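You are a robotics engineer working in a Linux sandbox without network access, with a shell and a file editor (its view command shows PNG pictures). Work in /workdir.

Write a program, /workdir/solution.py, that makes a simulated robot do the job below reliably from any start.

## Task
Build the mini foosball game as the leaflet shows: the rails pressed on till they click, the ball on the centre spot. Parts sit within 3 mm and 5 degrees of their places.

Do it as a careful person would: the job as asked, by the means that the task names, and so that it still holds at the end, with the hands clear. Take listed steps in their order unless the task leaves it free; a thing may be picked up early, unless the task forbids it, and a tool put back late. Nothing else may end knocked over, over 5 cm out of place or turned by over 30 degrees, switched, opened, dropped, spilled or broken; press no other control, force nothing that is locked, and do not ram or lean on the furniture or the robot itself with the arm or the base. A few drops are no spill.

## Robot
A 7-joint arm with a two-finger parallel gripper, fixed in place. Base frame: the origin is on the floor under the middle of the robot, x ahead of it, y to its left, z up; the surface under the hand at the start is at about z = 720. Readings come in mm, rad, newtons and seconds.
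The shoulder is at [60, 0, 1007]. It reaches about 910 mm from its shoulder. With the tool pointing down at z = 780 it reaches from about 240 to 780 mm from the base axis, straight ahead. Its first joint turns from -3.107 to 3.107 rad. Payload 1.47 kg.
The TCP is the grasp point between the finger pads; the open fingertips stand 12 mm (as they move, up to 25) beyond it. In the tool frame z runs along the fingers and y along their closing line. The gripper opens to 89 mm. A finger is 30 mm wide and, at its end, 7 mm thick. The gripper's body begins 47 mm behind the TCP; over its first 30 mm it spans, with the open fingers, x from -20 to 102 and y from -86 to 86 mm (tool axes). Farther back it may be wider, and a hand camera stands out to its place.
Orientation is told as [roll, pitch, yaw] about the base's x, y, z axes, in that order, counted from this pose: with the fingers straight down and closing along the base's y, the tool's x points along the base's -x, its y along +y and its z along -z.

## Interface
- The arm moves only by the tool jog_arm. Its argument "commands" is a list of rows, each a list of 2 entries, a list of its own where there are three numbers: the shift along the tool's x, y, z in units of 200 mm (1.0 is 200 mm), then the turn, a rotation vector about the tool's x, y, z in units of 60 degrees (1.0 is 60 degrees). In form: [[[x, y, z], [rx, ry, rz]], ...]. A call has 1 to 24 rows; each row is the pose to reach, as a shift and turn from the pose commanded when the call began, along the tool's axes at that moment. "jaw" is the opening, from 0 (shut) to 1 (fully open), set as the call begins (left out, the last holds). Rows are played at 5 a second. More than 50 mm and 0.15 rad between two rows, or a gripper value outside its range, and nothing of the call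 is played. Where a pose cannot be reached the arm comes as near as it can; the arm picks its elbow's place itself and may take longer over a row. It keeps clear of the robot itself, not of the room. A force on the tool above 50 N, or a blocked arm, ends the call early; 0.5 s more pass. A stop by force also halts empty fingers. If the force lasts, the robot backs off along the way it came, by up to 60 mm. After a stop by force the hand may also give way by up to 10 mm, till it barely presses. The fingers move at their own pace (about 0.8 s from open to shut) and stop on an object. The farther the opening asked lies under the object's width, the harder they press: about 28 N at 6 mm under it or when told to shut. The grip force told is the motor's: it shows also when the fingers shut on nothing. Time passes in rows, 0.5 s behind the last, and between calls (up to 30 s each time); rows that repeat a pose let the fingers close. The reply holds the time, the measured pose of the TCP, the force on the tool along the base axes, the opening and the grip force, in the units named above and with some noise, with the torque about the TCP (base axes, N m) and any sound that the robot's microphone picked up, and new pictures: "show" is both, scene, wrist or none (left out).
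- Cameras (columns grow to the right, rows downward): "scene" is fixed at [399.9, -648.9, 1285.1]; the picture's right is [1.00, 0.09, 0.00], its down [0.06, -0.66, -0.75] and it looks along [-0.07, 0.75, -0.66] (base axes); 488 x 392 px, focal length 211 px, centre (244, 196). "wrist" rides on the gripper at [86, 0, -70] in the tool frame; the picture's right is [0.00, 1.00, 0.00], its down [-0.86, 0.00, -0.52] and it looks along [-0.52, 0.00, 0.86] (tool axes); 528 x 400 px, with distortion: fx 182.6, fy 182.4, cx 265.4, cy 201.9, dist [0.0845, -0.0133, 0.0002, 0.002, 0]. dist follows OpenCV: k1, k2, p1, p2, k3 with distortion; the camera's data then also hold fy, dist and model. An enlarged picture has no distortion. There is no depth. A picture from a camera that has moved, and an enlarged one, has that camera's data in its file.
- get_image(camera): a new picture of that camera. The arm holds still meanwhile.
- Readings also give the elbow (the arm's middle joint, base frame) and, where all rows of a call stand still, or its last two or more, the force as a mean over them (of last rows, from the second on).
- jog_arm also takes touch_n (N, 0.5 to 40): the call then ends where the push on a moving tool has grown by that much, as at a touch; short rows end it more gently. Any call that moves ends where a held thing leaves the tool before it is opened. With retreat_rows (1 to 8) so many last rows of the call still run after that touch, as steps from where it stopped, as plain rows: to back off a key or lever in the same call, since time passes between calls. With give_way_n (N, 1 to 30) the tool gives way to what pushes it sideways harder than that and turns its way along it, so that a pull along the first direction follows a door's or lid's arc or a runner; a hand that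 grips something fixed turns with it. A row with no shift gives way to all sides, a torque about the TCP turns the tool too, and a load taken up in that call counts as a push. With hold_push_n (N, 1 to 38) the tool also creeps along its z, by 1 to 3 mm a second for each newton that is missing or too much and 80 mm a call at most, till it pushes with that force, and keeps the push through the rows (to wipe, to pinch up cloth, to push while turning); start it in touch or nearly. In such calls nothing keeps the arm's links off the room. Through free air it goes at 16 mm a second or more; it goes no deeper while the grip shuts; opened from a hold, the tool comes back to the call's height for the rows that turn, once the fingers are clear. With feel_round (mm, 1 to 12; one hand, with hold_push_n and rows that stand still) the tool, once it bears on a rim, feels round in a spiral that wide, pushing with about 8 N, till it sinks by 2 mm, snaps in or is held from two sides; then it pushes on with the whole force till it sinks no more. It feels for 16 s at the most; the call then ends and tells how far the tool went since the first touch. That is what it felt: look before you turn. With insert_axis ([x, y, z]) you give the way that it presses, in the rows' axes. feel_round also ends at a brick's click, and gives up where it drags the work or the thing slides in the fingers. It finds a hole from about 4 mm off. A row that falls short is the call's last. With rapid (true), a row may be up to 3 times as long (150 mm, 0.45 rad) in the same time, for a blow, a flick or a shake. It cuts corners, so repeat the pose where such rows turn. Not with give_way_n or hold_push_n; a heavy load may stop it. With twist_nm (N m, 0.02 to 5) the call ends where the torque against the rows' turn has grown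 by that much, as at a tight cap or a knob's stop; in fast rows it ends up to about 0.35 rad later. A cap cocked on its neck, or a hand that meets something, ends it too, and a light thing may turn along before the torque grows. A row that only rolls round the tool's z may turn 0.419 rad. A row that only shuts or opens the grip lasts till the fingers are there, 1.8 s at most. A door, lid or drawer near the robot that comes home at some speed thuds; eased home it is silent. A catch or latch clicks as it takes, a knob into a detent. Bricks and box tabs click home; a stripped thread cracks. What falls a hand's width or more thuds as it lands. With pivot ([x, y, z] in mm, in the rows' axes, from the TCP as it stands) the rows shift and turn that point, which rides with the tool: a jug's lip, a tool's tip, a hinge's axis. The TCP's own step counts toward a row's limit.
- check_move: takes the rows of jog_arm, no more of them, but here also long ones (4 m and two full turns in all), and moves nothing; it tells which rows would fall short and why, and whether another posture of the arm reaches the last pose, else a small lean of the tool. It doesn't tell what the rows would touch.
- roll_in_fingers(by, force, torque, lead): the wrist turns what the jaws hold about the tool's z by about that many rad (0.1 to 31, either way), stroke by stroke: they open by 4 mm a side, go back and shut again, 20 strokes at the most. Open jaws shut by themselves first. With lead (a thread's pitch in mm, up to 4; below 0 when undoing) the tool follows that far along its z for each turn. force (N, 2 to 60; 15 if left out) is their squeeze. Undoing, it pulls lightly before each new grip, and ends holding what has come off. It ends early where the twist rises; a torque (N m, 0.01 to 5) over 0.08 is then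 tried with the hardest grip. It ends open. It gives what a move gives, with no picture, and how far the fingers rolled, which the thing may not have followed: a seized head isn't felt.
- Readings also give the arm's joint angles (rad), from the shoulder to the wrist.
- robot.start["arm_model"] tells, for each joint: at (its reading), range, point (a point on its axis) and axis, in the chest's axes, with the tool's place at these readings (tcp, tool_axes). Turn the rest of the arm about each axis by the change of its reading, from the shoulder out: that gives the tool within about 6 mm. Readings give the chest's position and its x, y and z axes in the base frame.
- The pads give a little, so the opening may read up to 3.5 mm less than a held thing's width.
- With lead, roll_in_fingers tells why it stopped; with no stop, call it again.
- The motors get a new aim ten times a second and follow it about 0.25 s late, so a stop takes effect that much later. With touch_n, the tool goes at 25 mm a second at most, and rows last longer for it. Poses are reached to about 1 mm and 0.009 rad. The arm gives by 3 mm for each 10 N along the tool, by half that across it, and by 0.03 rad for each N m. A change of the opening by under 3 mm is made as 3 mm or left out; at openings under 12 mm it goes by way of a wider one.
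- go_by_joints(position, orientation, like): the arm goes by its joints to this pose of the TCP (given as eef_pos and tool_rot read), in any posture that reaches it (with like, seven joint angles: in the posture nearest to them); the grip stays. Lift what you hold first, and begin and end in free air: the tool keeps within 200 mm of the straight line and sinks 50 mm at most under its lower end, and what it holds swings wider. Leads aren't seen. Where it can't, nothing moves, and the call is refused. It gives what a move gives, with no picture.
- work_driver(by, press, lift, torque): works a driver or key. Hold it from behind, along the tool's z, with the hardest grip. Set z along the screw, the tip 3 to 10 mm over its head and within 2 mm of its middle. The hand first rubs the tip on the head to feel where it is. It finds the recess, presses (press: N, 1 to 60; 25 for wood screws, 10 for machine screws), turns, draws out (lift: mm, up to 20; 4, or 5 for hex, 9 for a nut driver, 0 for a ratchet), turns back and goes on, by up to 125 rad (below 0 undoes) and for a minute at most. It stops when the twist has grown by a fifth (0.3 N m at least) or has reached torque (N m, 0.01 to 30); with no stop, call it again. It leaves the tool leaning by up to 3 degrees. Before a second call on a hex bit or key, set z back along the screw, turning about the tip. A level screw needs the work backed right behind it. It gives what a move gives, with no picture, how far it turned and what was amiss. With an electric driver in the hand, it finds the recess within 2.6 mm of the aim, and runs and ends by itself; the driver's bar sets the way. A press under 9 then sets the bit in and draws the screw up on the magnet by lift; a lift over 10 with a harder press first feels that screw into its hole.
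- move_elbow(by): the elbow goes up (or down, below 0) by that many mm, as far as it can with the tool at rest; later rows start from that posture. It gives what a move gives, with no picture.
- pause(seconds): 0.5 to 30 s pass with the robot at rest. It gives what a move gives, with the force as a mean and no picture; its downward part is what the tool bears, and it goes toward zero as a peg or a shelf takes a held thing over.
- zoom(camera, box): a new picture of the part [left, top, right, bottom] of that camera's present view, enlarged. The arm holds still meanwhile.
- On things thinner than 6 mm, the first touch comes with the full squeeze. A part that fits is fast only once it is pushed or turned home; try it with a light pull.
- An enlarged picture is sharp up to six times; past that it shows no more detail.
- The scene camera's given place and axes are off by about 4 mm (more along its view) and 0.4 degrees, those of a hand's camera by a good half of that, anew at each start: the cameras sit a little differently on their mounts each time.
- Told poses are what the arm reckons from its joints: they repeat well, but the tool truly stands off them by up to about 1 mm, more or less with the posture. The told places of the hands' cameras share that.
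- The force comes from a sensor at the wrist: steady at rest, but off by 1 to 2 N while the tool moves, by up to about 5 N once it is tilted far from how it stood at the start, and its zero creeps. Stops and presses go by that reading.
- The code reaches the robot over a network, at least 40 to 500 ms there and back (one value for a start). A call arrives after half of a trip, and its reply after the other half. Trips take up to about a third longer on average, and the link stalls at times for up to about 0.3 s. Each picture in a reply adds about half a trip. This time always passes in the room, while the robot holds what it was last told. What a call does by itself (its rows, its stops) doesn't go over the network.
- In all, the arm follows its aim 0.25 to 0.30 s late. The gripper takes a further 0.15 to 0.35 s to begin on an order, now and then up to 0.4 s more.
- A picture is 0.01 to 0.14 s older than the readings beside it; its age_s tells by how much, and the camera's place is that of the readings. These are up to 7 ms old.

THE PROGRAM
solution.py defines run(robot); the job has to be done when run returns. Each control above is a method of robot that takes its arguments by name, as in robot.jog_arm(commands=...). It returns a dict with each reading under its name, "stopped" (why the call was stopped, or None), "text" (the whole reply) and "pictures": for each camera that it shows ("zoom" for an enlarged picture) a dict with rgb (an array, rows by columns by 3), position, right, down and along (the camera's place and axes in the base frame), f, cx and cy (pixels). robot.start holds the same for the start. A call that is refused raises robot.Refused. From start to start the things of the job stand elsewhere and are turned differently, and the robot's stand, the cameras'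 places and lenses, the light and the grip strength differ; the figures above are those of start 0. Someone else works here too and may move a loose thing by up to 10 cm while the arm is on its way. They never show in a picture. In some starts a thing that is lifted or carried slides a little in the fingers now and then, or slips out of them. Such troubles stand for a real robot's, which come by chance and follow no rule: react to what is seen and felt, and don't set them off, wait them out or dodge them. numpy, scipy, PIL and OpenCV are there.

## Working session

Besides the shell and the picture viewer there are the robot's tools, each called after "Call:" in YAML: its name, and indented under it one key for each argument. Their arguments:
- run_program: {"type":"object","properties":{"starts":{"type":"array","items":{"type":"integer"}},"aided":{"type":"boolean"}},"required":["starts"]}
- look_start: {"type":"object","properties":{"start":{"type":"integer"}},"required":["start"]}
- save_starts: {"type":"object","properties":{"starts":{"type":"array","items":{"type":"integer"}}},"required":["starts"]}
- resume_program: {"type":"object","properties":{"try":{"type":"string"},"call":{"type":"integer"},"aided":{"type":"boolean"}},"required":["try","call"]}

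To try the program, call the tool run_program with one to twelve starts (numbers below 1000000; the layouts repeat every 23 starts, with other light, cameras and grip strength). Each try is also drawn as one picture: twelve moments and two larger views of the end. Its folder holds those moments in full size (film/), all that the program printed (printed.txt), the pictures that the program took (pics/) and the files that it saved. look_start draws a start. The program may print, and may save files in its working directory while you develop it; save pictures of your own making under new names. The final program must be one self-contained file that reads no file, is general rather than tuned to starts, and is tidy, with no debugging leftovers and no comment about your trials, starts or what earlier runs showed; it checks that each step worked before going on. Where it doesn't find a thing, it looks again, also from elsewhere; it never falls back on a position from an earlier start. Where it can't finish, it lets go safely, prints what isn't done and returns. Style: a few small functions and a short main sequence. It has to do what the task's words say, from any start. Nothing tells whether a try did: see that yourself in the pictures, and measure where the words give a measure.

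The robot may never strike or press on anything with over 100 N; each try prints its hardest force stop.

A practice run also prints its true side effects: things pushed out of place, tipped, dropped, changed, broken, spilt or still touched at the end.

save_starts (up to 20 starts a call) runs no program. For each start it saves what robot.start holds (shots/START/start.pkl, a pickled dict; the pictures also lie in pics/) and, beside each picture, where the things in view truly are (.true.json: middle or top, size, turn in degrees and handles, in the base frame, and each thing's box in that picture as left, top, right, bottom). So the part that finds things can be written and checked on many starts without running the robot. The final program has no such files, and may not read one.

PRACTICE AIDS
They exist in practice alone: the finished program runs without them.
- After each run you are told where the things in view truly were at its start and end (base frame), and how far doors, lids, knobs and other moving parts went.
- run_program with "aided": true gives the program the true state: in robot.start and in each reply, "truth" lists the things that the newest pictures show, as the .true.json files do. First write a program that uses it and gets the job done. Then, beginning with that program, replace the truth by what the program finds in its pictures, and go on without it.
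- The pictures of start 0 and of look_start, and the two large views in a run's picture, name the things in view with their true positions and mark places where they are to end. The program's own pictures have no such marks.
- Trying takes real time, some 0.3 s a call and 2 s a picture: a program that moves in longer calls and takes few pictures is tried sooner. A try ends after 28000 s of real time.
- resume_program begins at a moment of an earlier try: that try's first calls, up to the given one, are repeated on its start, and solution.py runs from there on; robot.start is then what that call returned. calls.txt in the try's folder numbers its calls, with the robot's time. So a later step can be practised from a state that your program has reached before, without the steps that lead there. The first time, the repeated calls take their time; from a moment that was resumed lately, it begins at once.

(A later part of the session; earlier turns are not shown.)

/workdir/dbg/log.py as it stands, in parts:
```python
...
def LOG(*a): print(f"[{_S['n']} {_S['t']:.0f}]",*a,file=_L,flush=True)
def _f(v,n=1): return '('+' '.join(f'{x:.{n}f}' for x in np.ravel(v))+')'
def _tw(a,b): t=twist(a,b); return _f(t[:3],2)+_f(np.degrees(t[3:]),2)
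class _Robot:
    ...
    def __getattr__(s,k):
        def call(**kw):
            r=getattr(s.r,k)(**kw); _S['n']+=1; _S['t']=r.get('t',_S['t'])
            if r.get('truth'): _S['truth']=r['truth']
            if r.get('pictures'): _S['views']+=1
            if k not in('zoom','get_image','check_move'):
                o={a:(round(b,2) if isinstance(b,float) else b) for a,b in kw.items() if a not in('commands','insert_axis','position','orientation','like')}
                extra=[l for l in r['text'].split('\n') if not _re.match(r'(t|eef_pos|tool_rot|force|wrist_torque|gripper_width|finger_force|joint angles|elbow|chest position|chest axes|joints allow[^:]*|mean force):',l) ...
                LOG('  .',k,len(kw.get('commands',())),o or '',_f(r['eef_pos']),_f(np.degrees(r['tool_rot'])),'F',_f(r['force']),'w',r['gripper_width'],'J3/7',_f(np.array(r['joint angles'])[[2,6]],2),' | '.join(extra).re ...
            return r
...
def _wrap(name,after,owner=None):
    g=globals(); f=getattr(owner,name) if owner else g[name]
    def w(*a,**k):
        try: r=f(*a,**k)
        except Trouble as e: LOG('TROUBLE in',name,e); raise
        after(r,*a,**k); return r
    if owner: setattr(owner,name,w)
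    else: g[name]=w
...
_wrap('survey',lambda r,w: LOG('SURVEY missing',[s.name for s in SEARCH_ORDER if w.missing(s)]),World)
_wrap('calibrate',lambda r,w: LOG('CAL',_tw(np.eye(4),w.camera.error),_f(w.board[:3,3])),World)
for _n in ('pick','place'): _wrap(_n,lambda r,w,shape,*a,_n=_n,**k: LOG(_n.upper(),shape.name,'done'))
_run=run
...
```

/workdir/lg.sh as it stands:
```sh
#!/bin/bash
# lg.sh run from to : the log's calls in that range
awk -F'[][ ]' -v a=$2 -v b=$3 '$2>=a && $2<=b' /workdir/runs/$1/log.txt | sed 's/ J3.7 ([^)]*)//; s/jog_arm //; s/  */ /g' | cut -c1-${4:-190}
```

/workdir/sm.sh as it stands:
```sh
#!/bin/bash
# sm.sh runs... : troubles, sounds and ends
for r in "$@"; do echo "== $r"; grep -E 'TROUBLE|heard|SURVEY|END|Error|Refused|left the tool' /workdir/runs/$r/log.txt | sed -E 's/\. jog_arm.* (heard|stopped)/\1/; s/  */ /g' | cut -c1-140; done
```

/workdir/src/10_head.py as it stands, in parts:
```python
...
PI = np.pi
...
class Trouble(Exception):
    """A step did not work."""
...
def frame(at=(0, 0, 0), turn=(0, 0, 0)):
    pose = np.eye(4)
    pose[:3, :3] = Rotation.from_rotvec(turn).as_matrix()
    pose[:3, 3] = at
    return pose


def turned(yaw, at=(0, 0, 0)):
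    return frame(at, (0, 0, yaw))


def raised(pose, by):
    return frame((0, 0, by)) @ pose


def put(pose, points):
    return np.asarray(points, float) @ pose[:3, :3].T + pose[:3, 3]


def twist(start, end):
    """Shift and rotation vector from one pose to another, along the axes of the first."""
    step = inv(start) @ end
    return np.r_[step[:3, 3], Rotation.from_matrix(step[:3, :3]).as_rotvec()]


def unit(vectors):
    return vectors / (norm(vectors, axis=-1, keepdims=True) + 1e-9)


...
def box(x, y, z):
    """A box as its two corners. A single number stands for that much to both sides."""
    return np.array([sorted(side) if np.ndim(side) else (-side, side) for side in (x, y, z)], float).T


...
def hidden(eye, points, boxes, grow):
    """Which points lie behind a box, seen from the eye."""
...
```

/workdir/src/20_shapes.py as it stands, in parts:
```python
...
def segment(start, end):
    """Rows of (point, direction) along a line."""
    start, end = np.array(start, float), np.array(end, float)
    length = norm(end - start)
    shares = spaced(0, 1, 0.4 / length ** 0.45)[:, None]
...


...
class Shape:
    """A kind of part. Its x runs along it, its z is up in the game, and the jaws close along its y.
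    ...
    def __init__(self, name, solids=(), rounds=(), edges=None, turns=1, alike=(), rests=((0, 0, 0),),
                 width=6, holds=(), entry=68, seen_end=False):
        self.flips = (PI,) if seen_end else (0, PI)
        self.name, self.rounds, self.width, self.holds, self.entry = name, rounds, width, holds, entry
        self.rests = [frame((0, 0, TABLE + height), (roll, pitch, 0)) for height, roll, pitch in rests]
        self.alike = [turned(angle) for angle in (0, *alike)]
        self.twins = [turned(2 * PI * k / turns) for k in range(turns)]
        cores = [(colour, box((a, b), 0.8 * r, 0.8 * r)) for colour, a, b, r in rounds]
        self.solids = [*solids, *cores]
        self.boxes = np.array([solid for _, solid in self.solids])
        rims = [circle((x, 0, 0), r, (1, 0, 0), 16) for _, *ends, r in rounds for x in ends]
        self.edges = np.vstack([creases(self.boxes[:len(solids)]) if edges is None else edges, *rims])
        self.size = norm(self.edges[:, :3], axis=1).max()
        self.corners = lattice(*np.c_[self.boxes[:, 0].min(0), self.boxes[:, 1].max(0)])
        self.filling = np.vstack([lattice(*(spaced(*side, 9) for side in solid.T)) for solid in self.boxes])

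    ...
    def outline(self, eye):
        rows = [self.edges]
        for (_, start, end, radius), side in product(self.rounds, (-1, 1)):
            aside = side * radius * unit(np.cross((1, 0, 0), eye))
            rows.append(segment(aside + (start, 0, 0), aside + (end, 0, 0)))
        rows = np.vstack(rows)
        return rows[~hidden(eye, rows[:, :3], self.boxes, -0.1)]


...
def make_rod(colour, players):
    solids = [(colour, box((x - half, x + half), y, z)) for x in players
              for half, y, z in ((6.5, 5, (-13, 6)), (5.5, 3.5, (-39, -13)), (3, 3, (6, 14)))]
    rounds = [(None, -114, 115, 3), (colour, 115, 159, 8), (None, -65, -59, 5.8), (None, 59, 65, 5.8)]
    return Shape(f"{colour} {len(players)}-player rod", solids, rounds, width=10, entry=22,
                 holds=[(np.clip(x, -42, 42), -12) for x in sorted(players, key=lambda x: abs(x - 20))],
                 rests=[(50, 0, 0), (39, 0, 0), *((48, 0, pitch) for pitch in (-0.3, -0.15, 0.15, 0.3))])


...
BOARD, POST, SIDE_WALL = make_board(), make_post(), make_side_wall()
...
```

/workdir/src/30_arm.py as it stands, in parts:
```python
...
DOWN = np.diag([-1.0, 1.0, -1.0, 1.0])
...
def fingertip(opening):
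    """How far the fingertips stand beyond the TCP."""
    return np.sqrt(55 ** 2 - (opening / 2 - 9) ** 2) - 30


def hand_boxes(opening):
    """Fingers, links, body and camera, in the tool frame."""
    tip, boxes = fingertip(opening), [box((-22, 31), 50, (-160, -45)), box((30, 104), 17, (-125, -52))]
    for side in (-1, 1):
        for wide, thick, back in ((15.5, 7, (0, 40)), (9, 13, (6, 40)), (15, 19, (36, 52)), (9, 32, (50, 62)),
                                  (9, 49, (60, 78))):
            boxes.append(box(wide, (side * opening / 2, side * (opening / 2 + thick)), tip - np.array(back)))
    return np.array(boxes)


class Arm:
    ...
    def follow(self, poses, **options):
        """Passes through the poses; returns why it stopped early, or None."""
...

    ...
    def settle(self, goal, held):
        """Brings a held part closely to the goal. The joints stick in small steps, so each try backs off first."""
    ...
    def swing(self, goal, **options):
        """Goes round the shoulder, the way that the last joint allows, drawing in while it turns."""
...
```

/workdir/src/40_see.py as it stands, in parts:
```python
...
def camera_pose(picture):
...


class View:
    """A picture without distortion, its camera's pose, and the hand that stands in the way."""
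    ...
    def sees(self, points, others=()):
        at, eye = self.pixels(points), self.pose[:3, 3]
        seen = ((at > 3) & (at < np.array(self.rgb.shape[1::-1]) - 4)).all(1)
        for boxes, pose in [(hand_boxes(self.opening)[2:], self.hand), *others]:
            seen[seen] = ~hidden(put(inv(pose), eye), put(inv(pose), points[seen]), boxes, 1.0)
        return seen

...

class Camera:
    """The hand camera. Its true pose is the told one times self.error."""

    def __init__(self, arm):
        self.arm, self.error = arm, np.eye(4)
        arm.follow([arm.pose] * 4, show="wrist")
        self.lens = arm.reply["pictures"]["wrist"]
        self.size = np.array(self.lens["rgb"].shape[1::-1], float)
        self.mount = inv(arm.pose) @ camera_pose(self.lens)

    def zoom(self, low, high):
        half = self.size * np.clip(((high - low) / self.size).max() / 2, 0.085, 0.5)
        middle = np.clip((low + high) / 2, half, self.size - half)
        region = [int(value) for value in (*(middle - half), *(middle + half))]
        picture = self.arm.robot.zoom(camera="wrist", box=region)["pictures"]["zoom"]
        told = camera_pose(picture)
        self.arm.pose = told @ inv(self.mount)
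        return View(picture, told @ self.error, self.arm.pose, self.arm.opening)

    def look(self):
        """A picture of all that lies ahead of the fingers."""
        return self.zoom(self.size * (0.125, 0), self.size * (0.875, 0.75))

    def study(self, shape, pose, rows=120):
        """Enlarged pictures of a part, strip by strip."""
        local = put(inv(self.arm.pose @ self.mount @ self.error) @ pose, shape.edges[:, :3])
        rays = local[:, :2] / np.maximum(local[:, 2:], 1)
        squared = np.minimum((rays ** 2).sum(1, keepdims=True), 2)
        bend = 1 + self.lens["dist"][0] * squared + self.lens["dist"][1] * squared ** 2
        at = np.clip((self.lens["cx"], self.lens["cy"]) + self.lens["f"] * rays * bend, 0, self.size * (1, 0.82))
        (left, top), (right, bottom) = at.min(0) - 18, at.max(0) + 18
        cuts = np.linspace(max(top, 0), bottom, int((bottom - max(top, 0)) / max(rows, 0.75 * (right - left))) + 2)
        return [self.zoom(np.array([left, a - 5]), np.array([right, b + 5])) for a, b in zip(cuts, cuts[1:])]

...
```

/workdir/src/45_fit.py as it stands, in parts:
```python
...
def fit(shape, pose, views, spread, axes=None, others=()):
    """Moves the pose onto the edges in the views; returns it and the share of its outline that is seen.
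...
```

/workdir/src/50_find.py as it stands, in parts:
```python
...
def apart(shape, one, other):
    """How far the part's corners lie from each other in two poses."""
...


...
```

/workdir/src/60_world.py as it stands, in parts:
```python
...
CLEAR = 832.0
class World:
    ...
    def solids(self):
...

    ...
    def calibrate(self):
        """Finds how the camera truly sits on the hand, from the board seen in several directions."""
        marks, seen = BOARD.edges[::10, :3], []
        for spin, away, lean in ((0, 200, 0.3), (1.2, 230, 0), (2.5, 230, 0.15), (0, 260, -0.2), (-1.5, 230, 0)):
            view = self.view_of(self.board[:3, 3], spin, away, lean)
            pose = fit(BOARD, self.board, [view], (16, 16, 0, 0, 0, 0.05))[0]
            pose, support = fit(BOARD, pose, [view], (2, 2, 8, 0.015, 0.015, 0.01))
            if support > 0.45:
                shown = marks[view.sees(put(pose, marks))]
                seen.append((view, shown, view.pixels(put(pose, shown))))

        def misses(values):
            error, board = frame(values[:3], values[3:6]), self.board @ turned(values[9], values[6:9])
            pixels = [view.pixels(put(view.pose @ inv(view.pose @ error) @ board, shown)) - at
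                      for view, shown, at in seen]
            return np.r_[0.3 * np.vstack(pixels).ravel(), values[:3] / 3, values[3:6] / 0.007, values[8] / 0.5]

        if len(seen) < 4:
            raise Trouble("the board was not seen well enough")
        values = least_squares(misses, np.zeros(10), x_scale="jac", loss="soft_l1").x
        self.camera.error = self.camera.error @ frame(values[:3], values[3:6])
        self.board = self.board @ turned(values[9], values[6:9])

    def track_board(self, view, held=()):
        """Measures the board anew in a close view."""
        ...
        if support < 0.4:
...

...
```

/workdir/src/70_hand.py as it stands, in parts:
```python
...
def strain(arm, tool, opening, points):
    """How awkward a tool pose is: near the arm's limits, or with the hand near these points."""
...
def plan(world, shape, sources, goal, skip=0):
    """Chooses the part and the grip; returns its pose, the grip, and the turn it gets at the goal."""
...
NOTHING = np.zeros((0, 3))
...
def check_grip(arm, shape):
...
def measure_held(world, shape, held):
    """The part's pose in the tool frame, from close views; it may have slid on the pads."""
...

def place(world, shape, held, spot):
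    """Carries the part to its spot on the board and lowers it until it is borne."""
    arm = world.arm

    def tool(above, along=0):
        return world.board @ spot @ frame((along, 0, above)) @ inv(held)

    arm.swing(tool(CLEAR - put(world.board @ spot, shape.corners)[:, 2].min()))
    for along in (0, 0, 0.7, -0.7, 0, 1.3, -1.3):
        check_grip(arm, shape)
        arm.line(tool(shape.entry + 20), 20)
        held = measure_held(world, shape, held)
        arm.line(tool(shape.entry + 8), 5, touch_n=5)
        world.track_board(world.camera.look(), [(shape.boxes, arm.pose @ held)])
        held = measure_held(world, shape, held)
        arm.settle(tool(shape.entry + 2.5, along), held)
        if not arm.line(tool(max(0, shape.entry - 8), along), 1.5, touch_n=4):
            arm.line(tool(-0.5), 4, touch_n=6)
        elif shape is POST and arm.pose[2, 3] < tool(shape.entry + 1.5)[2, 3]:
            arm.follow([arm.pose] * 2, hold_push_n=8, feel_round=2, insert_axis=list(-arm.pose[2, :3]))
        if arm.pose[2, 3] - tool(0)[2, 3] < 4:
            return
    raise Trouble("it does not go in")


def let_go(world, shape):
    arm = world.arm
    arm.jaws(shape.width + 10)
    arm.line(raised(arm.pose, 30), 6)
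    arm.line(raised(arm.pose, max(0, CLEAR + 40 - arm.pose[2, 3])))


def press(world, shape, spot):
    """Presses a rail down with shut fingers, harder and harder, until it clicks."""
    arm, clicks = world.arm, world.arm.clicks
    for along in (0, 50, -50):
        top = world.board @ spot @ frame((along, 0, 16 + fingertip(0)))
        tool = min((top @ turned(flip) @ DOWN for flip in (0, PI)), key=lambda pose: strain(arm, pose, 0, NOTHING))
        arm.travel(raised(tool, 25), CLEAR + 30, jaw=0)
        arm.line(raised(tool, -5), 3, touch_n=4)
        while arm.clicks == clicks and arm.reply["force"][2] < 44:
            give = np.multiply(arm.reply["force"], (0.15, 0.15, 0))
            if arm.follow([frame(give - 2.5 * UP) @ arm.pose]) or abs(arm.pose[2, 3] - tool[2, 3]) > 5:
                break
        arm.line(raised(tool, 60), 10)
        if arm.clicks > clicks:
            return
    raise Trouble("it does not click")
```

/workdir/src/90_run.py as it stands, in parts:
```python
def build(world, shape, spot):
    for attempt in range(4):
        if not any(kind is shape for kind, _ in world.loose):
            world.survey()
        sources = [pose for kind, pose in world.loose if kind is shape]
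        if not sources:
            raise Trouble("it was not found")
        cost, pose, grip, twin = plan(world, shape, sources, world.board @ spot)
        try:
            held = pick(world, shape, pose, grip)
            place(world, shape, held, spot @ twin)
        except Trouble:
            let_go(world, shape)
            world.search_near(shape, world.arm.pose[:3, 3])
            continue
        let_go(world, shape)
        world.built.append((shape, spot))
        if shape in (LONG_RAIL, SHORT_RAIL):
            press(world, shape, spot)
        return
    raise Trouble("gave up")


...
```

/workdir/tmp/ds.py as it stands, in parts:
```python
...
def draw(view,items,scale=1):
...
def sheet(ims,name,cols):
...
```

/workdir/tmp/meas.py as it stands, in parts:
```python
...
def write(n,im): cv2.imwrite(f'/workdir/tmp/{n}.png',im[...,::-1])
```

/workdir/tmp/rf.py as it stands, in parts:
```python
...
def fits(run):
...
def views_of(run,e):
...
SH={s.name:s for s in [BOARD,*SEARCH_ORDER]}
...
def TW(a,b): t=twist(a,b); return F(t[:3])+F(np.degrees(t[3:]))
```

View /workdir/tmp/m.png

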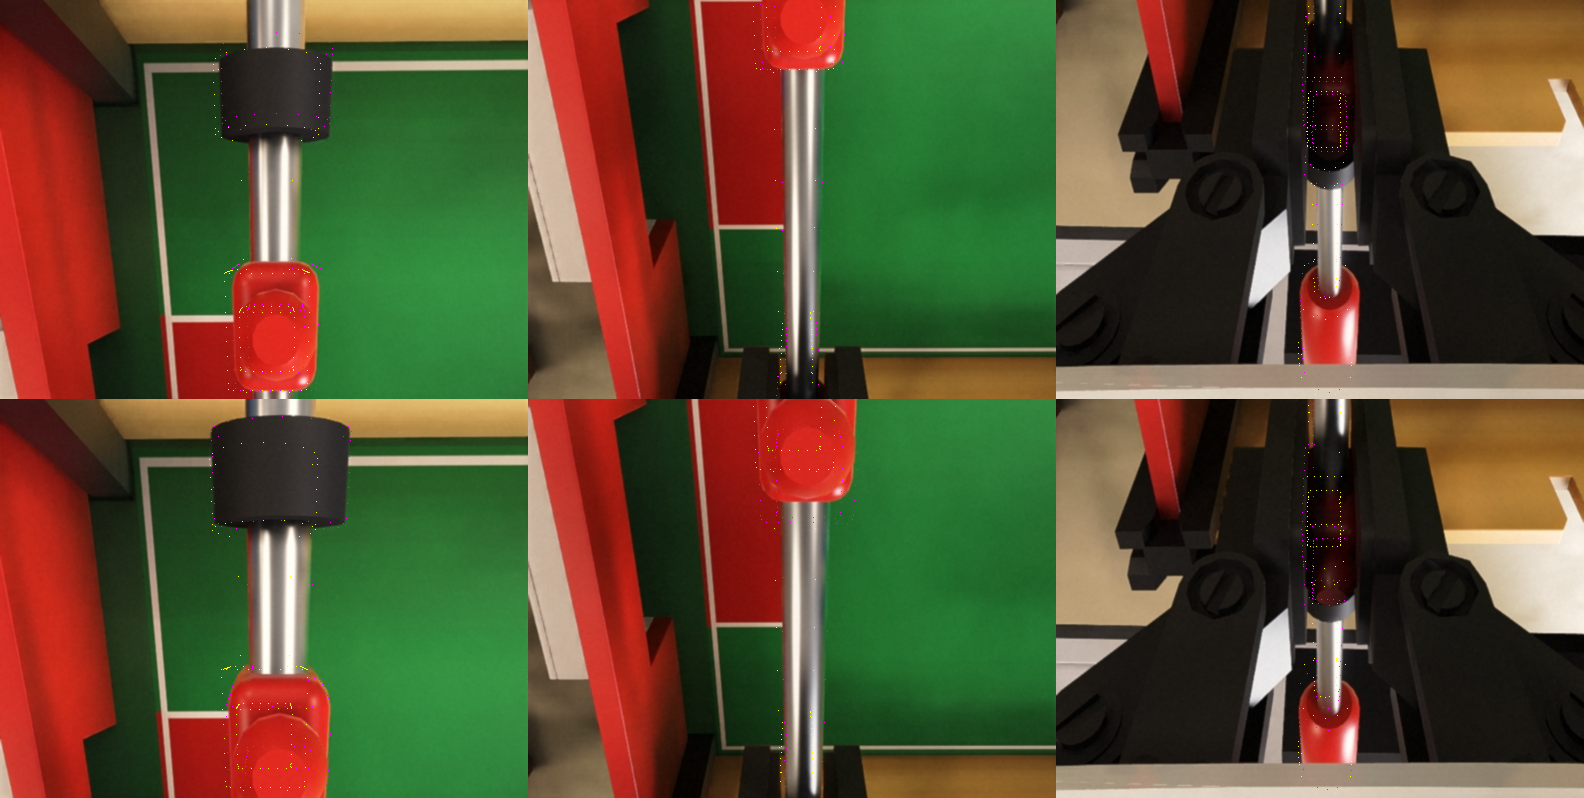

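```bash
cd /workdir
cat > ed.py <<'E'
def sub(p,a,b):
    p='/workdir/'+p; s=open(p).read(); assert s.count(a)==1,(p,a,s.count(a)); open(p,'w').write(s.replace(a,b))
def between(p,a,b,new):
    p='/workdir/'+p; s=open(p).read(); i=s.index(a); j=s.index(b,i+1) if b else len(s); open(p,'w').write(s[:i]+new+s[j:])
E
python3 - <<'E'
from ed import *
between('src/40_see.py','class Camera:','    def look(self)','''class Camera:
    """The hand camera; self.mount is its pose in the tool frame."""

    def __init__(self, arm):
        self.arm, self.lens = arm, arm.robot.start["pictures"]["wrist"]
        self.size = np.array(self.lens["rgb"].shape[1::-1], float)
        self.mount = inv(arm.pose) @ camera_pose(self.lens)

    def zoom(self, low, high):
        half = self.size * np.clip(((high - low) / self.size).max() / 2, 0.085, 0.5)
        middle = np.clip((low + high) / 2, half, self.size - half)
        region = [int(value) for value in (*(middle - half), *(middle + half))]
        picture = self.arm.robot.zoom(camera="wrist", box=region)["pictures"]["zoom"]
        return View(picture, self.arm.pose @ self.mount, self.arm.pose, self.arm.opening)

''')
sub('src/40_see.py',' @ self.mount @ self.error)',' @ self.mount)')
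sub('src/60_world.py','self.camera.error = self.camera.error @ frame','self.camera.mount = self.camera.mount @ frame')
sub('dbg/log.py',"_tw(np.eye(4),w.camera.error)","_f(w.camera.mount[:3,3],2),_f(Rotation.from_matrix(w.camera.mount[:3,:3]).as_rotvec(),5)")
sub('dbg/log.py',"'w',r['gripper_width']","'T',_f(r['wrist_torque'],2),'w',r['gripper_width']")
sub('src/20_shapes.py','''        rows = [self.edges]
        for (_, start, end, radius), side in product(self.rounds, (-1, 1)):
            aside = side * radius * unit(np.cross((1, 0, 0), eye))
            rows.append(segment(aside + (start, 0, 0), aside + (end, 0, 0)))
        rows = np.vstack(rows)
        return rows[~hidden(eye, rows[:, :3], self.boxes, -0.1)]
''','''        return self.edges[~hidden(eye, self.edges[:, :3], self.boxes, -0.1)]


class Rod(Shape):
    def outline(self, eye):
        """Its corners are rounded, so only those edges show that stand against the background."""
        rows = super().outline(eye)
        rays = rows[:, :3] - eye
        aside = 0.5 * unit(np.cross(rows[:, 3:], rays))
        behind = [hidden(eye, eye + 2 * (rays + side * aside), self.boxes, 0) for side in (-1, 1)]
        rows = [rows[~(behind[0] & behind[1])]]
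        for (_, start, end, radius), side in product(self.rounds, (-1, 1)):
            aside = side * radius * unit(np.cross((1, 0, 0), eye))
            line = segment(aside + (start, 0, 0), aside + (end, 0, 0))
            rows.append(line[~hidden(eye, line[:, :3], self.boxes, -0.1)])
        return np.vstack(rows)
''')
sub('src/20_shapes.py','return Shape(f"{colour} {len(players)}-player rod"','return Rod(f"{colour} {len(players)}-player rod"')
E
cd tmp; cat > t8.py <<'E'
from rf import *
ims=[]
for run in ('015_start30','018_start26','018_start28'):
  seen=set()
  for e in fits(run):
    if 'rod' not in e['shape'] or len(e['views'])<2 or (e['shape'] in seen): continue
    seen.add(e['shape']); v=views_of(run,e); s=SH[e['shape']]; A=e['axes']; o=[]
    for sp in ((4,1.5,4,.001,.03,.001),(10,1.5,10,.001,.15,.001)):
        P,sup=fit(s,e['pose'],v,sp,A); o.append(TW(A,P@inv(e['pose'])@A)+f' {sup:.2f}')
    print(run,e['n'],e['shape'],*o)
    if run=='018_start28' and 'blue' in e['shape']: ims+=[draw(x,[(s,P,(255,255,0))]) for x in v]
sheet(ims,'m',3)
E
python3 t8.py
```

```text
015_start30 265 red 2-player rod (-0.90 0.58 -3.18)(0.00 0.68 0.07) 0.55 (-0.86 0.66 -1.97)(0.00 1.56 0.02) 0.50
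015_start30 290 red 3-player rod (-2.12 0.76 0.88)(0.00 0.11 0.02) 0.53 (-2.24 0.74 0.59)(0.00 -0.46 0.03) 0.54
015_start30 312 blue 3-player rod (-2.27 0.65 1.00)(0.00 0.02 0.01) 0.58 (-2.28 0.63 1.02)(0.00 -0.00 0.01) 0.58
015_start30 334 blue 2-player rod (-1.55 0.64 -0.62)(-0.00 1.26 -0.07) 0.58 (-1.52 0.64 -0.69)(-0.00 1.31 -0.07) 0.59
018_start26 275 red 2-player rod (0.59 1.05 -0.94)(-0.01 1.08 -0.01) 0.56 (0.58 1.05 -0.96)(-0.01 1.11 -0.01) 0.56
018_start28 284 red 2-player rod (-0.16 0.29 -0.92)(0.01 2.13 0.05) 0.56 (0.82 0.36 0.19)(0.01 2.43 0.02) 0.55
018_start28 314 red 3-player rod (-1.00 0.14 2.17)(-0.01 0.76 0.03) 0.65 (-1.48 0.14 2.75)(-0.01 1.49 0.03) 0.66
018_start28 343 blue 3-player rod (-0.30 -0.00 -0.85)(0.01 -0.42 -0.03) 0.60 (-0.26 -0.04 0.12)(0.02 -1.86 -0.04) 0.58
018_start28 371 blue 2-player rod (-0.10 0.06 -1.04)(-0.00 0.38 -0.01) 0.52 (-0.10 0.06 -1.13)(-0.00 0.45 -0.02) 0.53
```

View /workdir/tmp/m.png

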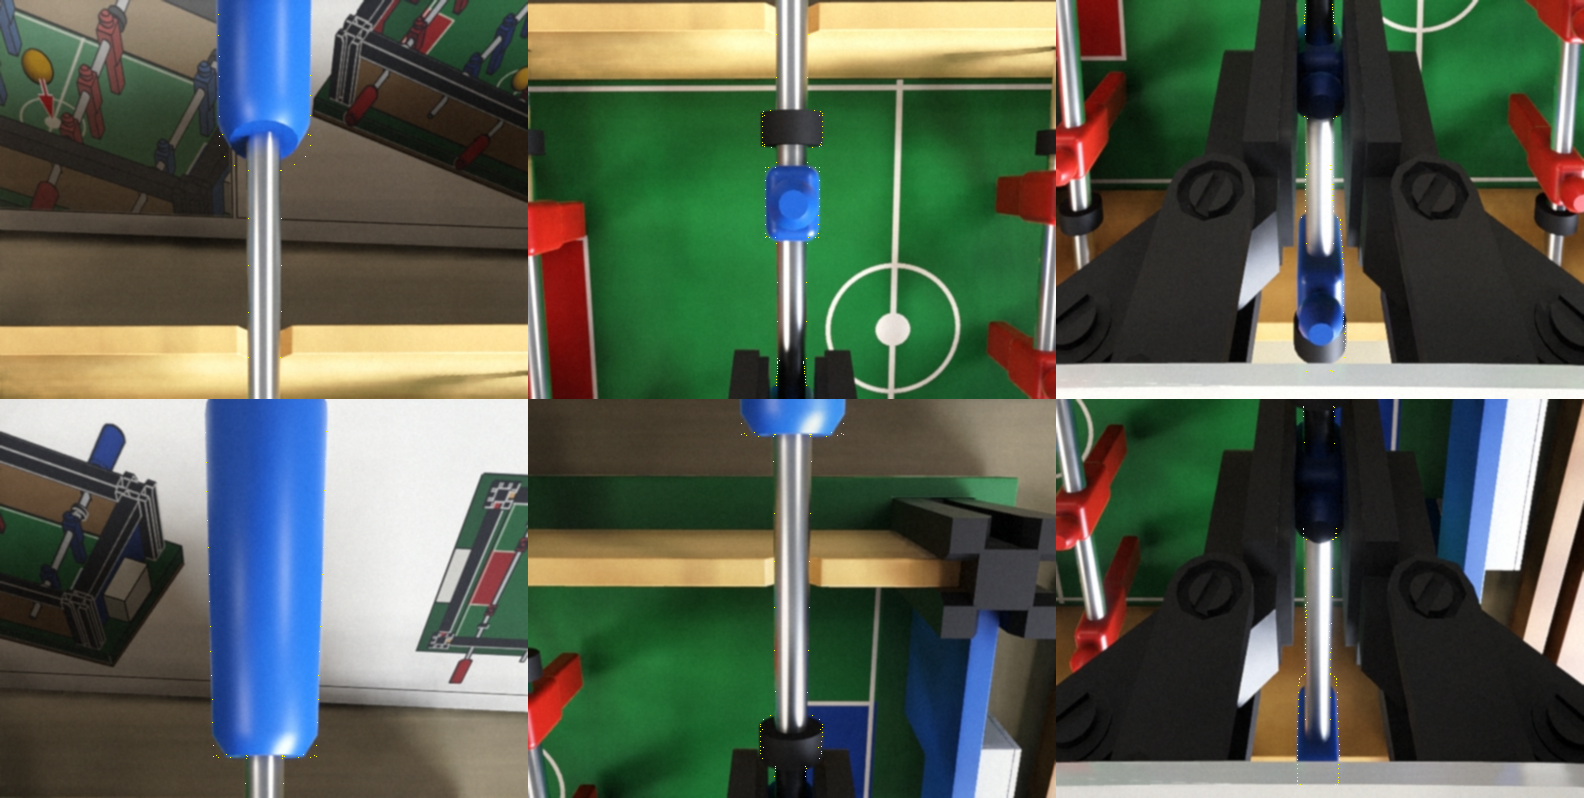

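```bash
cd /workdir && python3 - <<'E'
from ed import *
sub('src/20_shapes.py','(colour, 115, 159, 8)','(colour, 117, 158, 8)')
sub('src/20_shapes.py','''self.flips = (PI,) if seen_end else (0, PI)''','''self.flips, self.between_posts = (PI,) if seen_end else (0, PI), "wall" in name or "rail" in name''')
sub('src/30_arm.py','boxes = fingertip(opening), [box((-22, 31), 50, (-160, -45)), box((30, 104), 17, (-125, -52))]','boxes = fingertip(opening), [box((30, 104), 17, (-125, -52)), box((-22, 31), 50, (-160, -45))]')
sub('src/30_arm.py','"""Fingers, links, body and camera, in the tool frame."""','"""Camera, body, fingers and links, in the tool frame."""')
sub('src/40_see.py','[(hand_boxes(self.opening)[2:], self.hand), *others]','[(hand_boxes(self.opening)[1:], self.hand), *others]')
between('src/70_hand.py','def place(','def let_go','''def enter(arm, shape, tool):
    """Leads a part into its guides; between two posts one end goes first. Tells whether it went freely."""
    stops = [(7, -1.3, 4.5), (-0.5, -1.3, 4.5), (-0.5, 1.3, 4.5), (-5, 1.3, 0), (-7, 0, 0)]
    stops = np.array(stops if shape.between_posts else [(2.5, 0, 0), (-8, 0, 0)]) + (shape.entry, 0, 0)
    path = [row for one, other in zip(stops, stops[1:]) for row in np.linspace(one, other, 6)[1:]]
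    arm.settle(tool(*stops[0]), inv(tool(0)) @ tool.seat)
    torque = np.array(arm.reply["wrist_torque"])
    stopped = arm.follow([tool(*row) for row in path], touch_n=4)
    return not stopped and abs((arm.reply["wrist_torque"] - torque) @ arm.pose[:3, 1]) < 0.2


def place(world, shape, held, spot):
    """Carries the part to its spot on the board and lowers it until it is borne."""
    arm = world.arm

    def tool(above, along=0, dip=0):
        return world.board @ spot @ frame((along, 0, above), (0, dip / shape.corners[-1, 0], 0)) @ inv(held)

    arm.swing(tool(CLEAR - put(world.board @ spot, shape.corners)[:, 2].min()))
    for _ in range(5):
        held = measure_held(world, shape, held)
        arm.line(tool(shape.entry + 8), 8, touch_n=5)
        world.track_board(world.camera.look(), [(shape.boxes, arm.pose @ held)])
        held = measure_held(world, shape, held)
        tool.seat = world.board @ spot
        if enter(arm, shape, tool):
            arm.line(tool(-0.5), 4, touch_n=6)
        elif shape is POST and arm.pose[2, 3] < tool(shape.entry + 1.5)[2, 3]:
            arm.follow([arm.pose] * 2, hold_push_n=8, feel_round=2, insert_axis=list(-arm.pose[2, :3]))
        if arm.pose[2, 3] - tool(0)[2, 3] < 4:
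            return
        check_grip(arm, shape)
        arm.line(tool(shape.entry + 20), 10)
    raise Trouble("it does not go in")


def inspect(world, shape, pose):
    """Looks at a part from the present place and from beside it; returns its pose and how much is seen."""
    arm = world.arm
    views = world.camera.study(shape, pose, 400)
    arm.line(max((arm.pose @ frame((0, side, 0)) for side in (-70, 70)), key=arm.spare_reach))
    views += world.camera.study(shape, pose, 400)
    fits = [fit(shape, raised(pose, lift), views, (shift, shift, shift + lift, turn, turn, turn / 2), pose, world.solids())
            for lift, shift, turn in ((0, 2, 0.01), (5, 6, 0.08))]
    return max(fits, key=lambda result: result[1])


''')
sub('src/90_run.py','''        world.built.append''','''        inspect(world, shape, world.board @ spot)
        world.built.append''')
sub('src/90_run.py','''        cost, pose, grip, twin = plan(world, shape, sources, world.board @ spot)
''','''        cost, pose, grip, twin = plan(world, shape, sources, world.board @ spot)
        if cost > 100:
            raise Trouble("it is out of reach")
''')
sub('src/90_run.py','''        except Trouble:
''','''        except Trouble:
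            if world.arm.opening > 3 and world.arm.reply["finger_force"] > 8:
                raise
''')
sub('src/70_hand.py','''        tool = min((top @ turned(flip) @ DOWN for flip in (0, PI)), key=lambda pose: strain(arm, pose, 0, NOTHING))''',
'''        tool = min((top @ turned(flip) @ DOWN for flip in (0, PI)),
                   key=lambda pose: strain(arm, pose, 0, NOTHING) + norm(twist(arm.pose, pose)[3:]))''')
sub('dbg/log.py',"for _n in ('pick'","_wrap('inspect',lambda r,w,shape,pose: LOG('INSPECT',shape.name,_tw(pose,r[0]),round(r[1],2),'apart',round(apart(shape,pose,r[0]),1)))\nfor _n in ('pick'")
E
./build.sh dbg/log.py
```

```text
(no output)
```

Call:
run_program:
  starts: [30,26,28,32]

```text
start 30: the program ran to its end; ended at 1013 s after 586 calls; force stops 0; side effects: none; picture: runs/019_start30/film.png
truly, at the start (base frame, mm): game board middle [399.0, 399.0, 732.0], turned -41.0 degrees; corner post middle [150.0, 347.0, 762.0], turned -31.0 degrees; corner post middle [108.0, 381.0, 762.0], turned -24.0 degrees; corner post middle [267.0, 226.0, 762.0], turned -32.0 degrees; corner post middle [398.0, 68.0, 762.0], turned 111.0 degrees; side wall middle [522.0, 212.0, 754.0], turned 44.0 degrees; red goal wall middle [351.0, 228.0, 750.0], turned -47.0 degrees; side wall middle [552.0, 181.0, 754.0], turned 44.0 degrees; blue goal wall middle [205.0, 359.0, 750.0], turned -44.0 degrees; red two-player rod middle [142.0, 535.0, 758.0], turned -45.0 degrees; blue three-player rod middle [134.0, 604.0, 758.0], turned 135.0 degrees; red three-player rod middle [65.0, 611.0, 758.0], turned -45.0 degrees; blue two-player rod middle [210.0, 527.0, 758.0], turned 135.0 degrees; small ball middle [-24.0, 629.0, 734.0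], turned -72.0 degrees; long rail middle [578.0, 122.0, 728.0], turned 45.0 degrees; short rail middle [596.0, -18.0, 728.0], turned 57.0 degrees
truly, at the end (base frame, mm): game board middle [399.0, 399.0, 732.0], turned -41.0 degrees; corner post middle [567.0, 369.0, 770.0], turned 49.0 degrees; corner post middle [345.0, 562.0, 770.0], turned -41.0 degrees; corner post middle [231.0, 430.0, 770.0], turned -41.0 degrees; corner post middle [453.0, 237.0, 770.0], turned -41.0 degrees; side wall middle [342.0, 333.0, 774.0], turned -41.0 degrees; red goal wall middle [280.0, 502.0, 774.0], turned 49.0 degrees; side wall middle [457.0, 465.0, 774.0], turned -41.0 degrees; blue goal wall middle [518.0, 296.0, 774.0], turned -131.0 degrees; red two-player rod middle [304.0, 450.0, 776.0], turned -41.0 degrees; blue three-player rod middle [387.0, 438.0, 776.0], turned 139.0 degrees; red three-player rod middle [412.0, 360.0, 776.0], turned -41.0 degrees; blue two-player rod middle [493.0, 348.0, 776.0], turned 139.0 degrees; small ball middle [399.0, 399.0, 753.0], turned -94.0 degrees; long rail middle [457.0, 465.0, 804.0], turned -41.0 degrees; short rail middle [510.0, 302.0, 804.0], turned 49.0 degrees

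start 26: the program ran to its end; ended at 634 s after 390 calls; force stops 0; side effects: minifoos rod3 is still touched; picture: runs/019_start26/film.png
truly, at the start (base frame, mm): game board middle [521.0, 94.0, 732.0], turned -88.0 degrees; corner post middle [283.0, 276.0, 762.0], turned 151.0 degrees; corner post middle [319.0, 226.0, 762.0], turned 119.0 degrees; corner post middle [304.0, 41.0, 762.0], turned -153.0 degrees; corner post middle [311.0, -35.0, 762.0], turned 127.0 degrees; side wall middle [506.0, -124.0, 754.0], turned 3.0 degrees; red goal wall middle [377.0, 13.0, 750.0], turned -87.0 degrees; side wall middle [509.0, -168.0, 754.0], turned 3.0 degrees; blue goal wall middle [374.0, 200.0, 750.0], turned -86.0 degrees; red two-player rod middle [474.0, 379.0, 758.0], turned -90.0 degrees; blue three-player rod middle [517.0, 433.0, 758.0], turned 90.0 degrees; red three-player rod middle [473.0, 487.0, 758.0], turned -90.0 degrees; blue two-player rod middle [517.0, 325.0, 758.0], turned 90.0 degrees; small ball middle [357.0, 561.0, 734.0], turned -107.0 degrees; long rail middle [415.0, -219.0, 728.0], turned 1.0 degrees; short rail middle [378.0, -300.0, 728.0], turned 179.0 degrees
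truly, at the end (base frame, mm): game board middle [521.0, 94.0, 732.0], turned -88.0 degrees; corner post middle [439.0, -56.0, 770.0], turned 92.0 degrees; corner post middle [613.0, -50.0, 770.0], turned 92.0 degrees; corner post middle [604.0, 244.0, 770.0], turned -178.0 degrees; corner post middle [430.0, 238.0, 770.0], turned 92.0 degrees; side wall middle [434.0, 91.0, 774.0], turned -88.0 degrees; red goal wall middle [517.0, 252.0, 774.0], turned 2.0 degrees; side wall middle [608.0, 97.0, 774.0], turned -88.0 degrees; blue goal wall middle [527.0, -63.0, 774.0], turned -178.0 degrees; red two-player rod middle [494.0, 198.0, 776.0], turned -88.0 degrees; blue three-player rod middle [542.0, 130.0, 776.0], turned 92.0 degrees; red three-player rod middle [502.0, 58.0, 776.0], turned -88.0 degrees; blue two-player rod middle [548.0, -10.0, 863.0], turned 92.0 degrees; long rail middle [415.0, -219.0, 728.0], turned 1.0 degrees; short rail middle [378.0, -300.0, 728.0], turned 179.0 degrees; long rail middle [451.0, -257.0, 728.0], turned -2.0 degrees
<run_path>.Trouble: it is not seen in the fingers

start 28: the program ran to its end; ended at 1121 s after 640 calls; force stops 0; side effects: none; picture: runs/019_start28/film.png
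truly, at the start (base frame, mm): game board middle [367.0, 496.0, 732.0], turned -44.0 degrees; corner post middle [121.0, 371.0, 762.0], turned 117.0 degrees; corner post middle [226.0, 272.0, 762.0], turned 112.0 degrees; corner post middle [142.0, 326.0, 762.0], turned 168.0 degrees; corner post middle [320.0, 182.0, 762.0], turned 77.0 degrees; side wall middle [470.0, 299.0, 754.0], turned 42.0 degrees; red goal wall middle [295.0, 314.0, 750.0], turned -62.0 degrees; side wall middle [499.0, 266.0, 754.0], turned 42.0 degrees; blue goal wall middle [141.0, 447.0, 750.0], turned -56.0 degrees; red two-player rod middle [114.0, 692.0, 758.0], turned -44.0 degrees; blue three-player rod middle [105.0, 761.0, 758.0], turned 136.0 degrees; red three-player rod middle [36.0, 767.0, 758.0], turned -44.0 degrees; blue two-player rod middle [183.0, 686.0, 758.0], turned 136.0 degrees; small ball middle [-48.0, 560.0, 734.0], turned -64.0 degrees; long rail middle [543.0, 227.0, 728.0], turned 45.0 degrees; short rail middle [521.0, 81.0, 728.0], turned 43.0 degrees
truly, at the end (base frame, mm): game board middle [367.0, 496.0, 732.0], turned -44.0 degrees; corner post middle [411.0, 331.0, 770.0], turned 136.0 degrees; corner post middle [201.0, 537.0, 770.0], turned -44.0 degrees; corner post middle [533.0, 456.0, 770.0], turned 136.0 degrees; corner post middle [323.0, 662.0, 770.0], turned 136.0 degrees; side wall middle [306.0, 434.0, 774.0], turned -44.0 degrees; red goal wall middle [254.0, 606.0, 774.0], turned 46.0 degrees; side wall middle [427.0, 559.0, 774.0], turned -44.0 degrees; blue goal wall middle [479.0, 385.0, 774.0], turned -135.0 degrees; red two-player rod middle [277.0, 555.0, 776.0], turned -44.0 degrees; blue three-player rod middle [358.0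, 538.0, 776.0], turned 136.0 degrees; red three-player rod middle [377.0, 458.0, 776.0], turned -44.0 degrees; blue two-player rod middle [457.0, 440.0, 776.0], turned 136.0 degrees; small ball middle [367.0, 496.0, 753.0], turned -84.0 degrees; long rail middle [427.0, 559.0, 804.0], turned -44.0 degrees; short rail middle [261.0, 599.0, 804.0], turned 46.0 degrees

start 32: the program ran to its end; ended at 606 s after 298 calls; force stops 0; side effects: none; picture: runs/019_start32/film.png
truly, at the start (base frame, mm): game board middle [505.0, 218.0, 732.0], turned -91.0 degrees; corner post middle [379.0, 457.0, 762.0], turned 48.0 degrees; corner post middle [284.0, 266.0, 762.0], turned -99.0 degrees; corner post middle [272.0, 176.0, 762.0], turned -81.0 degrees; corner post middle [279.0, 103.0, 762.0], turned 177.0 degrees; side wall middle [487.0, -26.0, 754.0], turned -2.0 degrees; red goal wall middle [362.0, 98.0, 750.0], turned -93.0 degrees; side wall middle [486.0, -70.0, 754.0], turned -2.0 degrees; blue goal wall middle [361.0, 325.0, 750.0], turned -92.0 degrees; red two-player rod middle [512.0, 521.0, 758.0], turned -89.0 degrees; blue three-player rod middle [555.0, 576.0, 758.0], turned 91.0 degrees; red three-player rod middle [511.0, 629.0, 758.0], turned -89.0 degrees; blue two-player rod middle [556.0, 468.0, 758.0], turned 91.0 degrees; small ball middle [315.0, 646.0, 734.0], turned -56.0 degrees; long rail middle [477.0, -119.0, 728.0], turned 0.0 degrees; short rail middle [357.0, -208.0, 728.0], turned -6.0 degrees
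truly, at the end (base frame, mm): game board middle [503.0, 218.0, 732.0], turned -91.0 degrees; corner post middle [419.0, 366.0, 770.0], turned -1.0 degrees; corner post middle [593.0, 363.0, 770.0], turned 179.0 degrees; corner post middle [588.0, 69.0, 770.0], turned -91.0 degrees; corner post middle [414.0, 72.0, 770.0], turned -1.0 degrees; side wall middle [416.0, 219.0, 774.0], turned -91.0 degrees; red goal wall middle [506.0, 376.0, 774.0], turned -1.0 degrees; side wall middle [591.0, 216.0, 774.0], turned -91.0 degrees; blue goal wall middle [501.0, 61.0, 774.0], turned 179.0 degrees; red two-player rod middle [512.0, 521.0, 758.0], turned -89.0 degrees; blue three-player rod middle [555.0, 576.0, 758.0], turned 91.0 degrees; red three-player rod middle [511.0, 629.0, 758.0], turned -89.0 degrees; blue two-player rod middle [556.0, 468.0, 758.0], turned 91.0 degrees; small ball middle [315.0, 646.0, 734.0], turned -56.0 degrees; long rail middle [477.0, -119.0, 728.0], turned 0.0 degrees; short rail middle [357.0, -208.0, 728.0], turned -6.0 degrees
Refused: row 1 steps farther than a row can; nothing moved
```

```bash
cd /workdir; ./sm.sh 019_start30 019_start26 019_start28 019_start32; for r in 30 28; do grep INSPECT runs/019_start$r/log.txt | cut -c1-110; done; cat > tr.sh <<'E'
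#!/bin/bash
for r in "$@"; do grep -E 'PLAN|stopped|feel|fit board' runs/$r/log.txt | awk -F'[][ ]' '$2>45' | sed -E 's/.*PLAN ([a-z0-9 -]*) [0-9.]+ \(.*/|\1:/; s/.*feel.*/feel/; s/.*fit board.*/b/; s/.*jog_arm ([0-9]+) .*stopped in row ([0-9]+).*/\2of\1/' | tr '\n' ' '; echo; done
E
chmod +x tr.sh; ./tr.sh 019_start30 019_start26 019_start28 019_start32
```

```text
== 019_start30
[48 94] SURVEY missing []
[442 774] heard: snap
[483 834] heard: snap
[522 899] heard: snap
[561 963] heard: snap
[586 1013] END cpu 73 views 203
== 019_start26
[48 90] SURVEY missing []
[390 632] TROUBLE in place it is not seen in the fingers
[390 632] END cpu 65 views 151
== 019_start28
[48 93] SURVEY missing []
[448 784] heard: snap
[453 797] TROUBLE in pick it is not where it was
[513 889] heard: snap
[553 958] heard: snap
[564 987] stopped in row 10: the held thing left the tool; the commanded pose is now the measured one
[564 987] TROUBLE in place it is not in the fingers
[613 1069] heard: snap
[640 1121] END cpu 79 views 224
== 019_start32
[48 102] SURVEY missing ['long rail']
Refused: row 1 steps farther than a row can; nothing moved
[297 604] END cpu 61 views 116
[76 172] INSPECT corner post (-0.80 -0.73 1.04)(-0.05 0.18 -0.48) 0.75 apart 1.6
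[104 214] INSPECT corner post (0.62 0.16 0.38)(0.12 -0.24 -0.04) 0.78 apart 0.8
[134 289] INSPECT corner post (-0.36 -0.08 0.88)(0.07 -0.18 0.33) 0.7 apart 1.2
[163 337] INSPECT corner post (-0.30 -0.09 -0.06)(0.01 0.13 -0.02) 0.75 apart 0.3
[192 386] INSPECT side wall (-0.09 -0.47 -0.09)(-0.16 0.12 0.01) 0.76 apart 0.6
[221 436] INSPECT side wall (-0.01 0.36 0.52)(-0.01 -0.06 -0.14) 0.7 apart 0.8
[251 485] INSPECT red goal wall (0.16 0.37 0.85)(0.41 -0.22 0.24) 0.87 apart 1.5
[281 535] INSPECT blue goal wall (-1.04 0.57 2.04)(0.36 0.29 0.15) 0.8 apart 2.9
[312 576] INSPECT red 2-player rod (1.33 0.55 4.51)(-0.15 0.66 0.13) 0.58 apart 6.0
[342 623] INSPECT red 3-player rod (0.61 -0.25 2.59)(0.67 0.20 0.09) 0.63 apart 3.2
[372 669] INSPECT blue 3-player rod (0.40 0.12 2.82)(1.46 -0.10 -0.50) 0.59 apart 3.6
[402 714] INSPECT blue 2-player rod (0.75 -0.20 1.98)(-0.29 0.48 0.13) 0.58 apart 3.1
[435 764] INSPECT long rail (0.66 -0.61 1.63)(-1.17 0.09 -0.08) 0.73 apart 2.1
[474 822] INSPECT long rail (-0.35 0.35 2.39)(2.93 0.13 0.02) 0.67 apart 3.1
[513 887] INSPECT short rail (-0.42 0.88 1.50)(2.06 -0.25 -0.34) 0.77 apart 2.1
[551 950] INSPECT short rail (0.69 -0.13 2.44)(-0.21 -0.02 -0.16) 0.66 apart 2.6
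[586 1013] INSPECT ball (-0.46 -0.42 0.66)(0.30 0.26 -0.19) 0.58 apart 0.9
[78 185] INSPECT corner post (0.18 0.42 0.29)(0.23 -0.10 -0.02) 0.69 apart 0.6
[107 253] INSPECT corner post (-0.63 0.74 0.73)(0.17 0.07 0.54) 0.71 apart 1.4
[134 299] INSPECT corner post (-0.63 -0.00 1.51)(0.14 -0.17 -0.17) 0.7 apart 1.8
[162 346] INSPECT corner post (-0.68 -0.12 0.97)(0.15 -0.04 0.18) 0.75 apart 1.3
[192 398] INSPECT side wall (0.46 0.44 0.97)(-0.17 -0.12 -0.06) 0.68 apart 1.4
[220 444] INSPECT side wall (-0.29 -0.27 -0.06)(0.03 -0.17 0.05) 0.7 apart 0.8
[254 496] INSPECT red goal wall (0.20 0.33 0.38)(0.34 0.00 -0.15) 0.82 apart 0.8
[284 546] INSPECT blue goal wall (-1.47 0.18 2.37)(0.40 0.44 -0.20) 0.77 apart 3.5
[315 588] INSPECT red 2-player rod (-2.13 1.04 5.33)(0.71 0.67 -0.02) 0.59 apart 7.4
[350 636] INSPECT red 3-player rod (-0.95 -0.03 1.67)(-0.58 0.19 -0.19) 0.69 apart 2.4
[378 679] INSPECT blue 3-player rod (1.21 0.26 3.79)(1.51 -0.75 -0.26) 0.59 apart 6.3
[408 725] INSPECT blue 2-player rod (0.85 -0.42 2.17)(-0.23 0.70 0.00) 0.58 apart 3.8
[441 774] INSPECT long rail (0.36 0.49 1.25)(1.66 0.02 -0.15) 0.77 apart 1.8
[501 874] INSPECT long rail (-0.57 0.18 2.17)(2.09 0.46 -0.05) 0.68 apart 3.6
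[544 946] INSPECT short rail (1.08 0.30 1.21)(2.44 -0.19 -0.15) 0.79 apart 2.1
[604 1057] INSPECT short rail (-1.01 -0.42 3.94)(0.70 1.00 -0.33) 0.55 apart 5.4
[640 1121] INSPECT ball (0.31 0.11 -1.56)(0.00 0.00 -0.00) 0.58 apart 1.6
|corner post: b 4of5 feel |corner post: b |corner post: b 4of5 feel |corner post: b |side wall: b |side wall: b |red goal wall: b |blue goal wall: b |red 2-player rod: b |red 3-player rod: b |blue 3-player rod: b |blue 2-player rod: b |long rail: b 10of11 |long rail: b 10of10 |short rail: b 10of10 |short rail: b 11of11 |ball: b 
|corner post: b 4of5 feel |corner post: b |corner post: b |corner post: b |side wall: b |side wall: b |red goal wall: b |blue goal wall: b |red 2-player rod: b |red 3-player rod: b |blue 3-player rod: b |blue 2-player rod: 
|corner post: b |corner post: b 4of5 feel |corner post: b |corner post: b 5of5 feel |side wall: b |side wall: b |red goal wall: b |blue goal wall: b |red 2-player rod: b |red 3-player rod: b |blue 3-player rod: b |blue 2-player rod: b |long rail: b 11of11 |long rail: |long rail: b 11of11 |short rail: b 11of11 |short rail: 10of24 |short rail: b 10of10 |ball: b 
|corner post: b |corner post: b |corner post: b 4of5 feel |corner post: b 4of5 feel |side wall: b |side wall: b 16of16 b |red goal wall: b |blue goal wall: b 16of16 |red 2-player rod: 
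```

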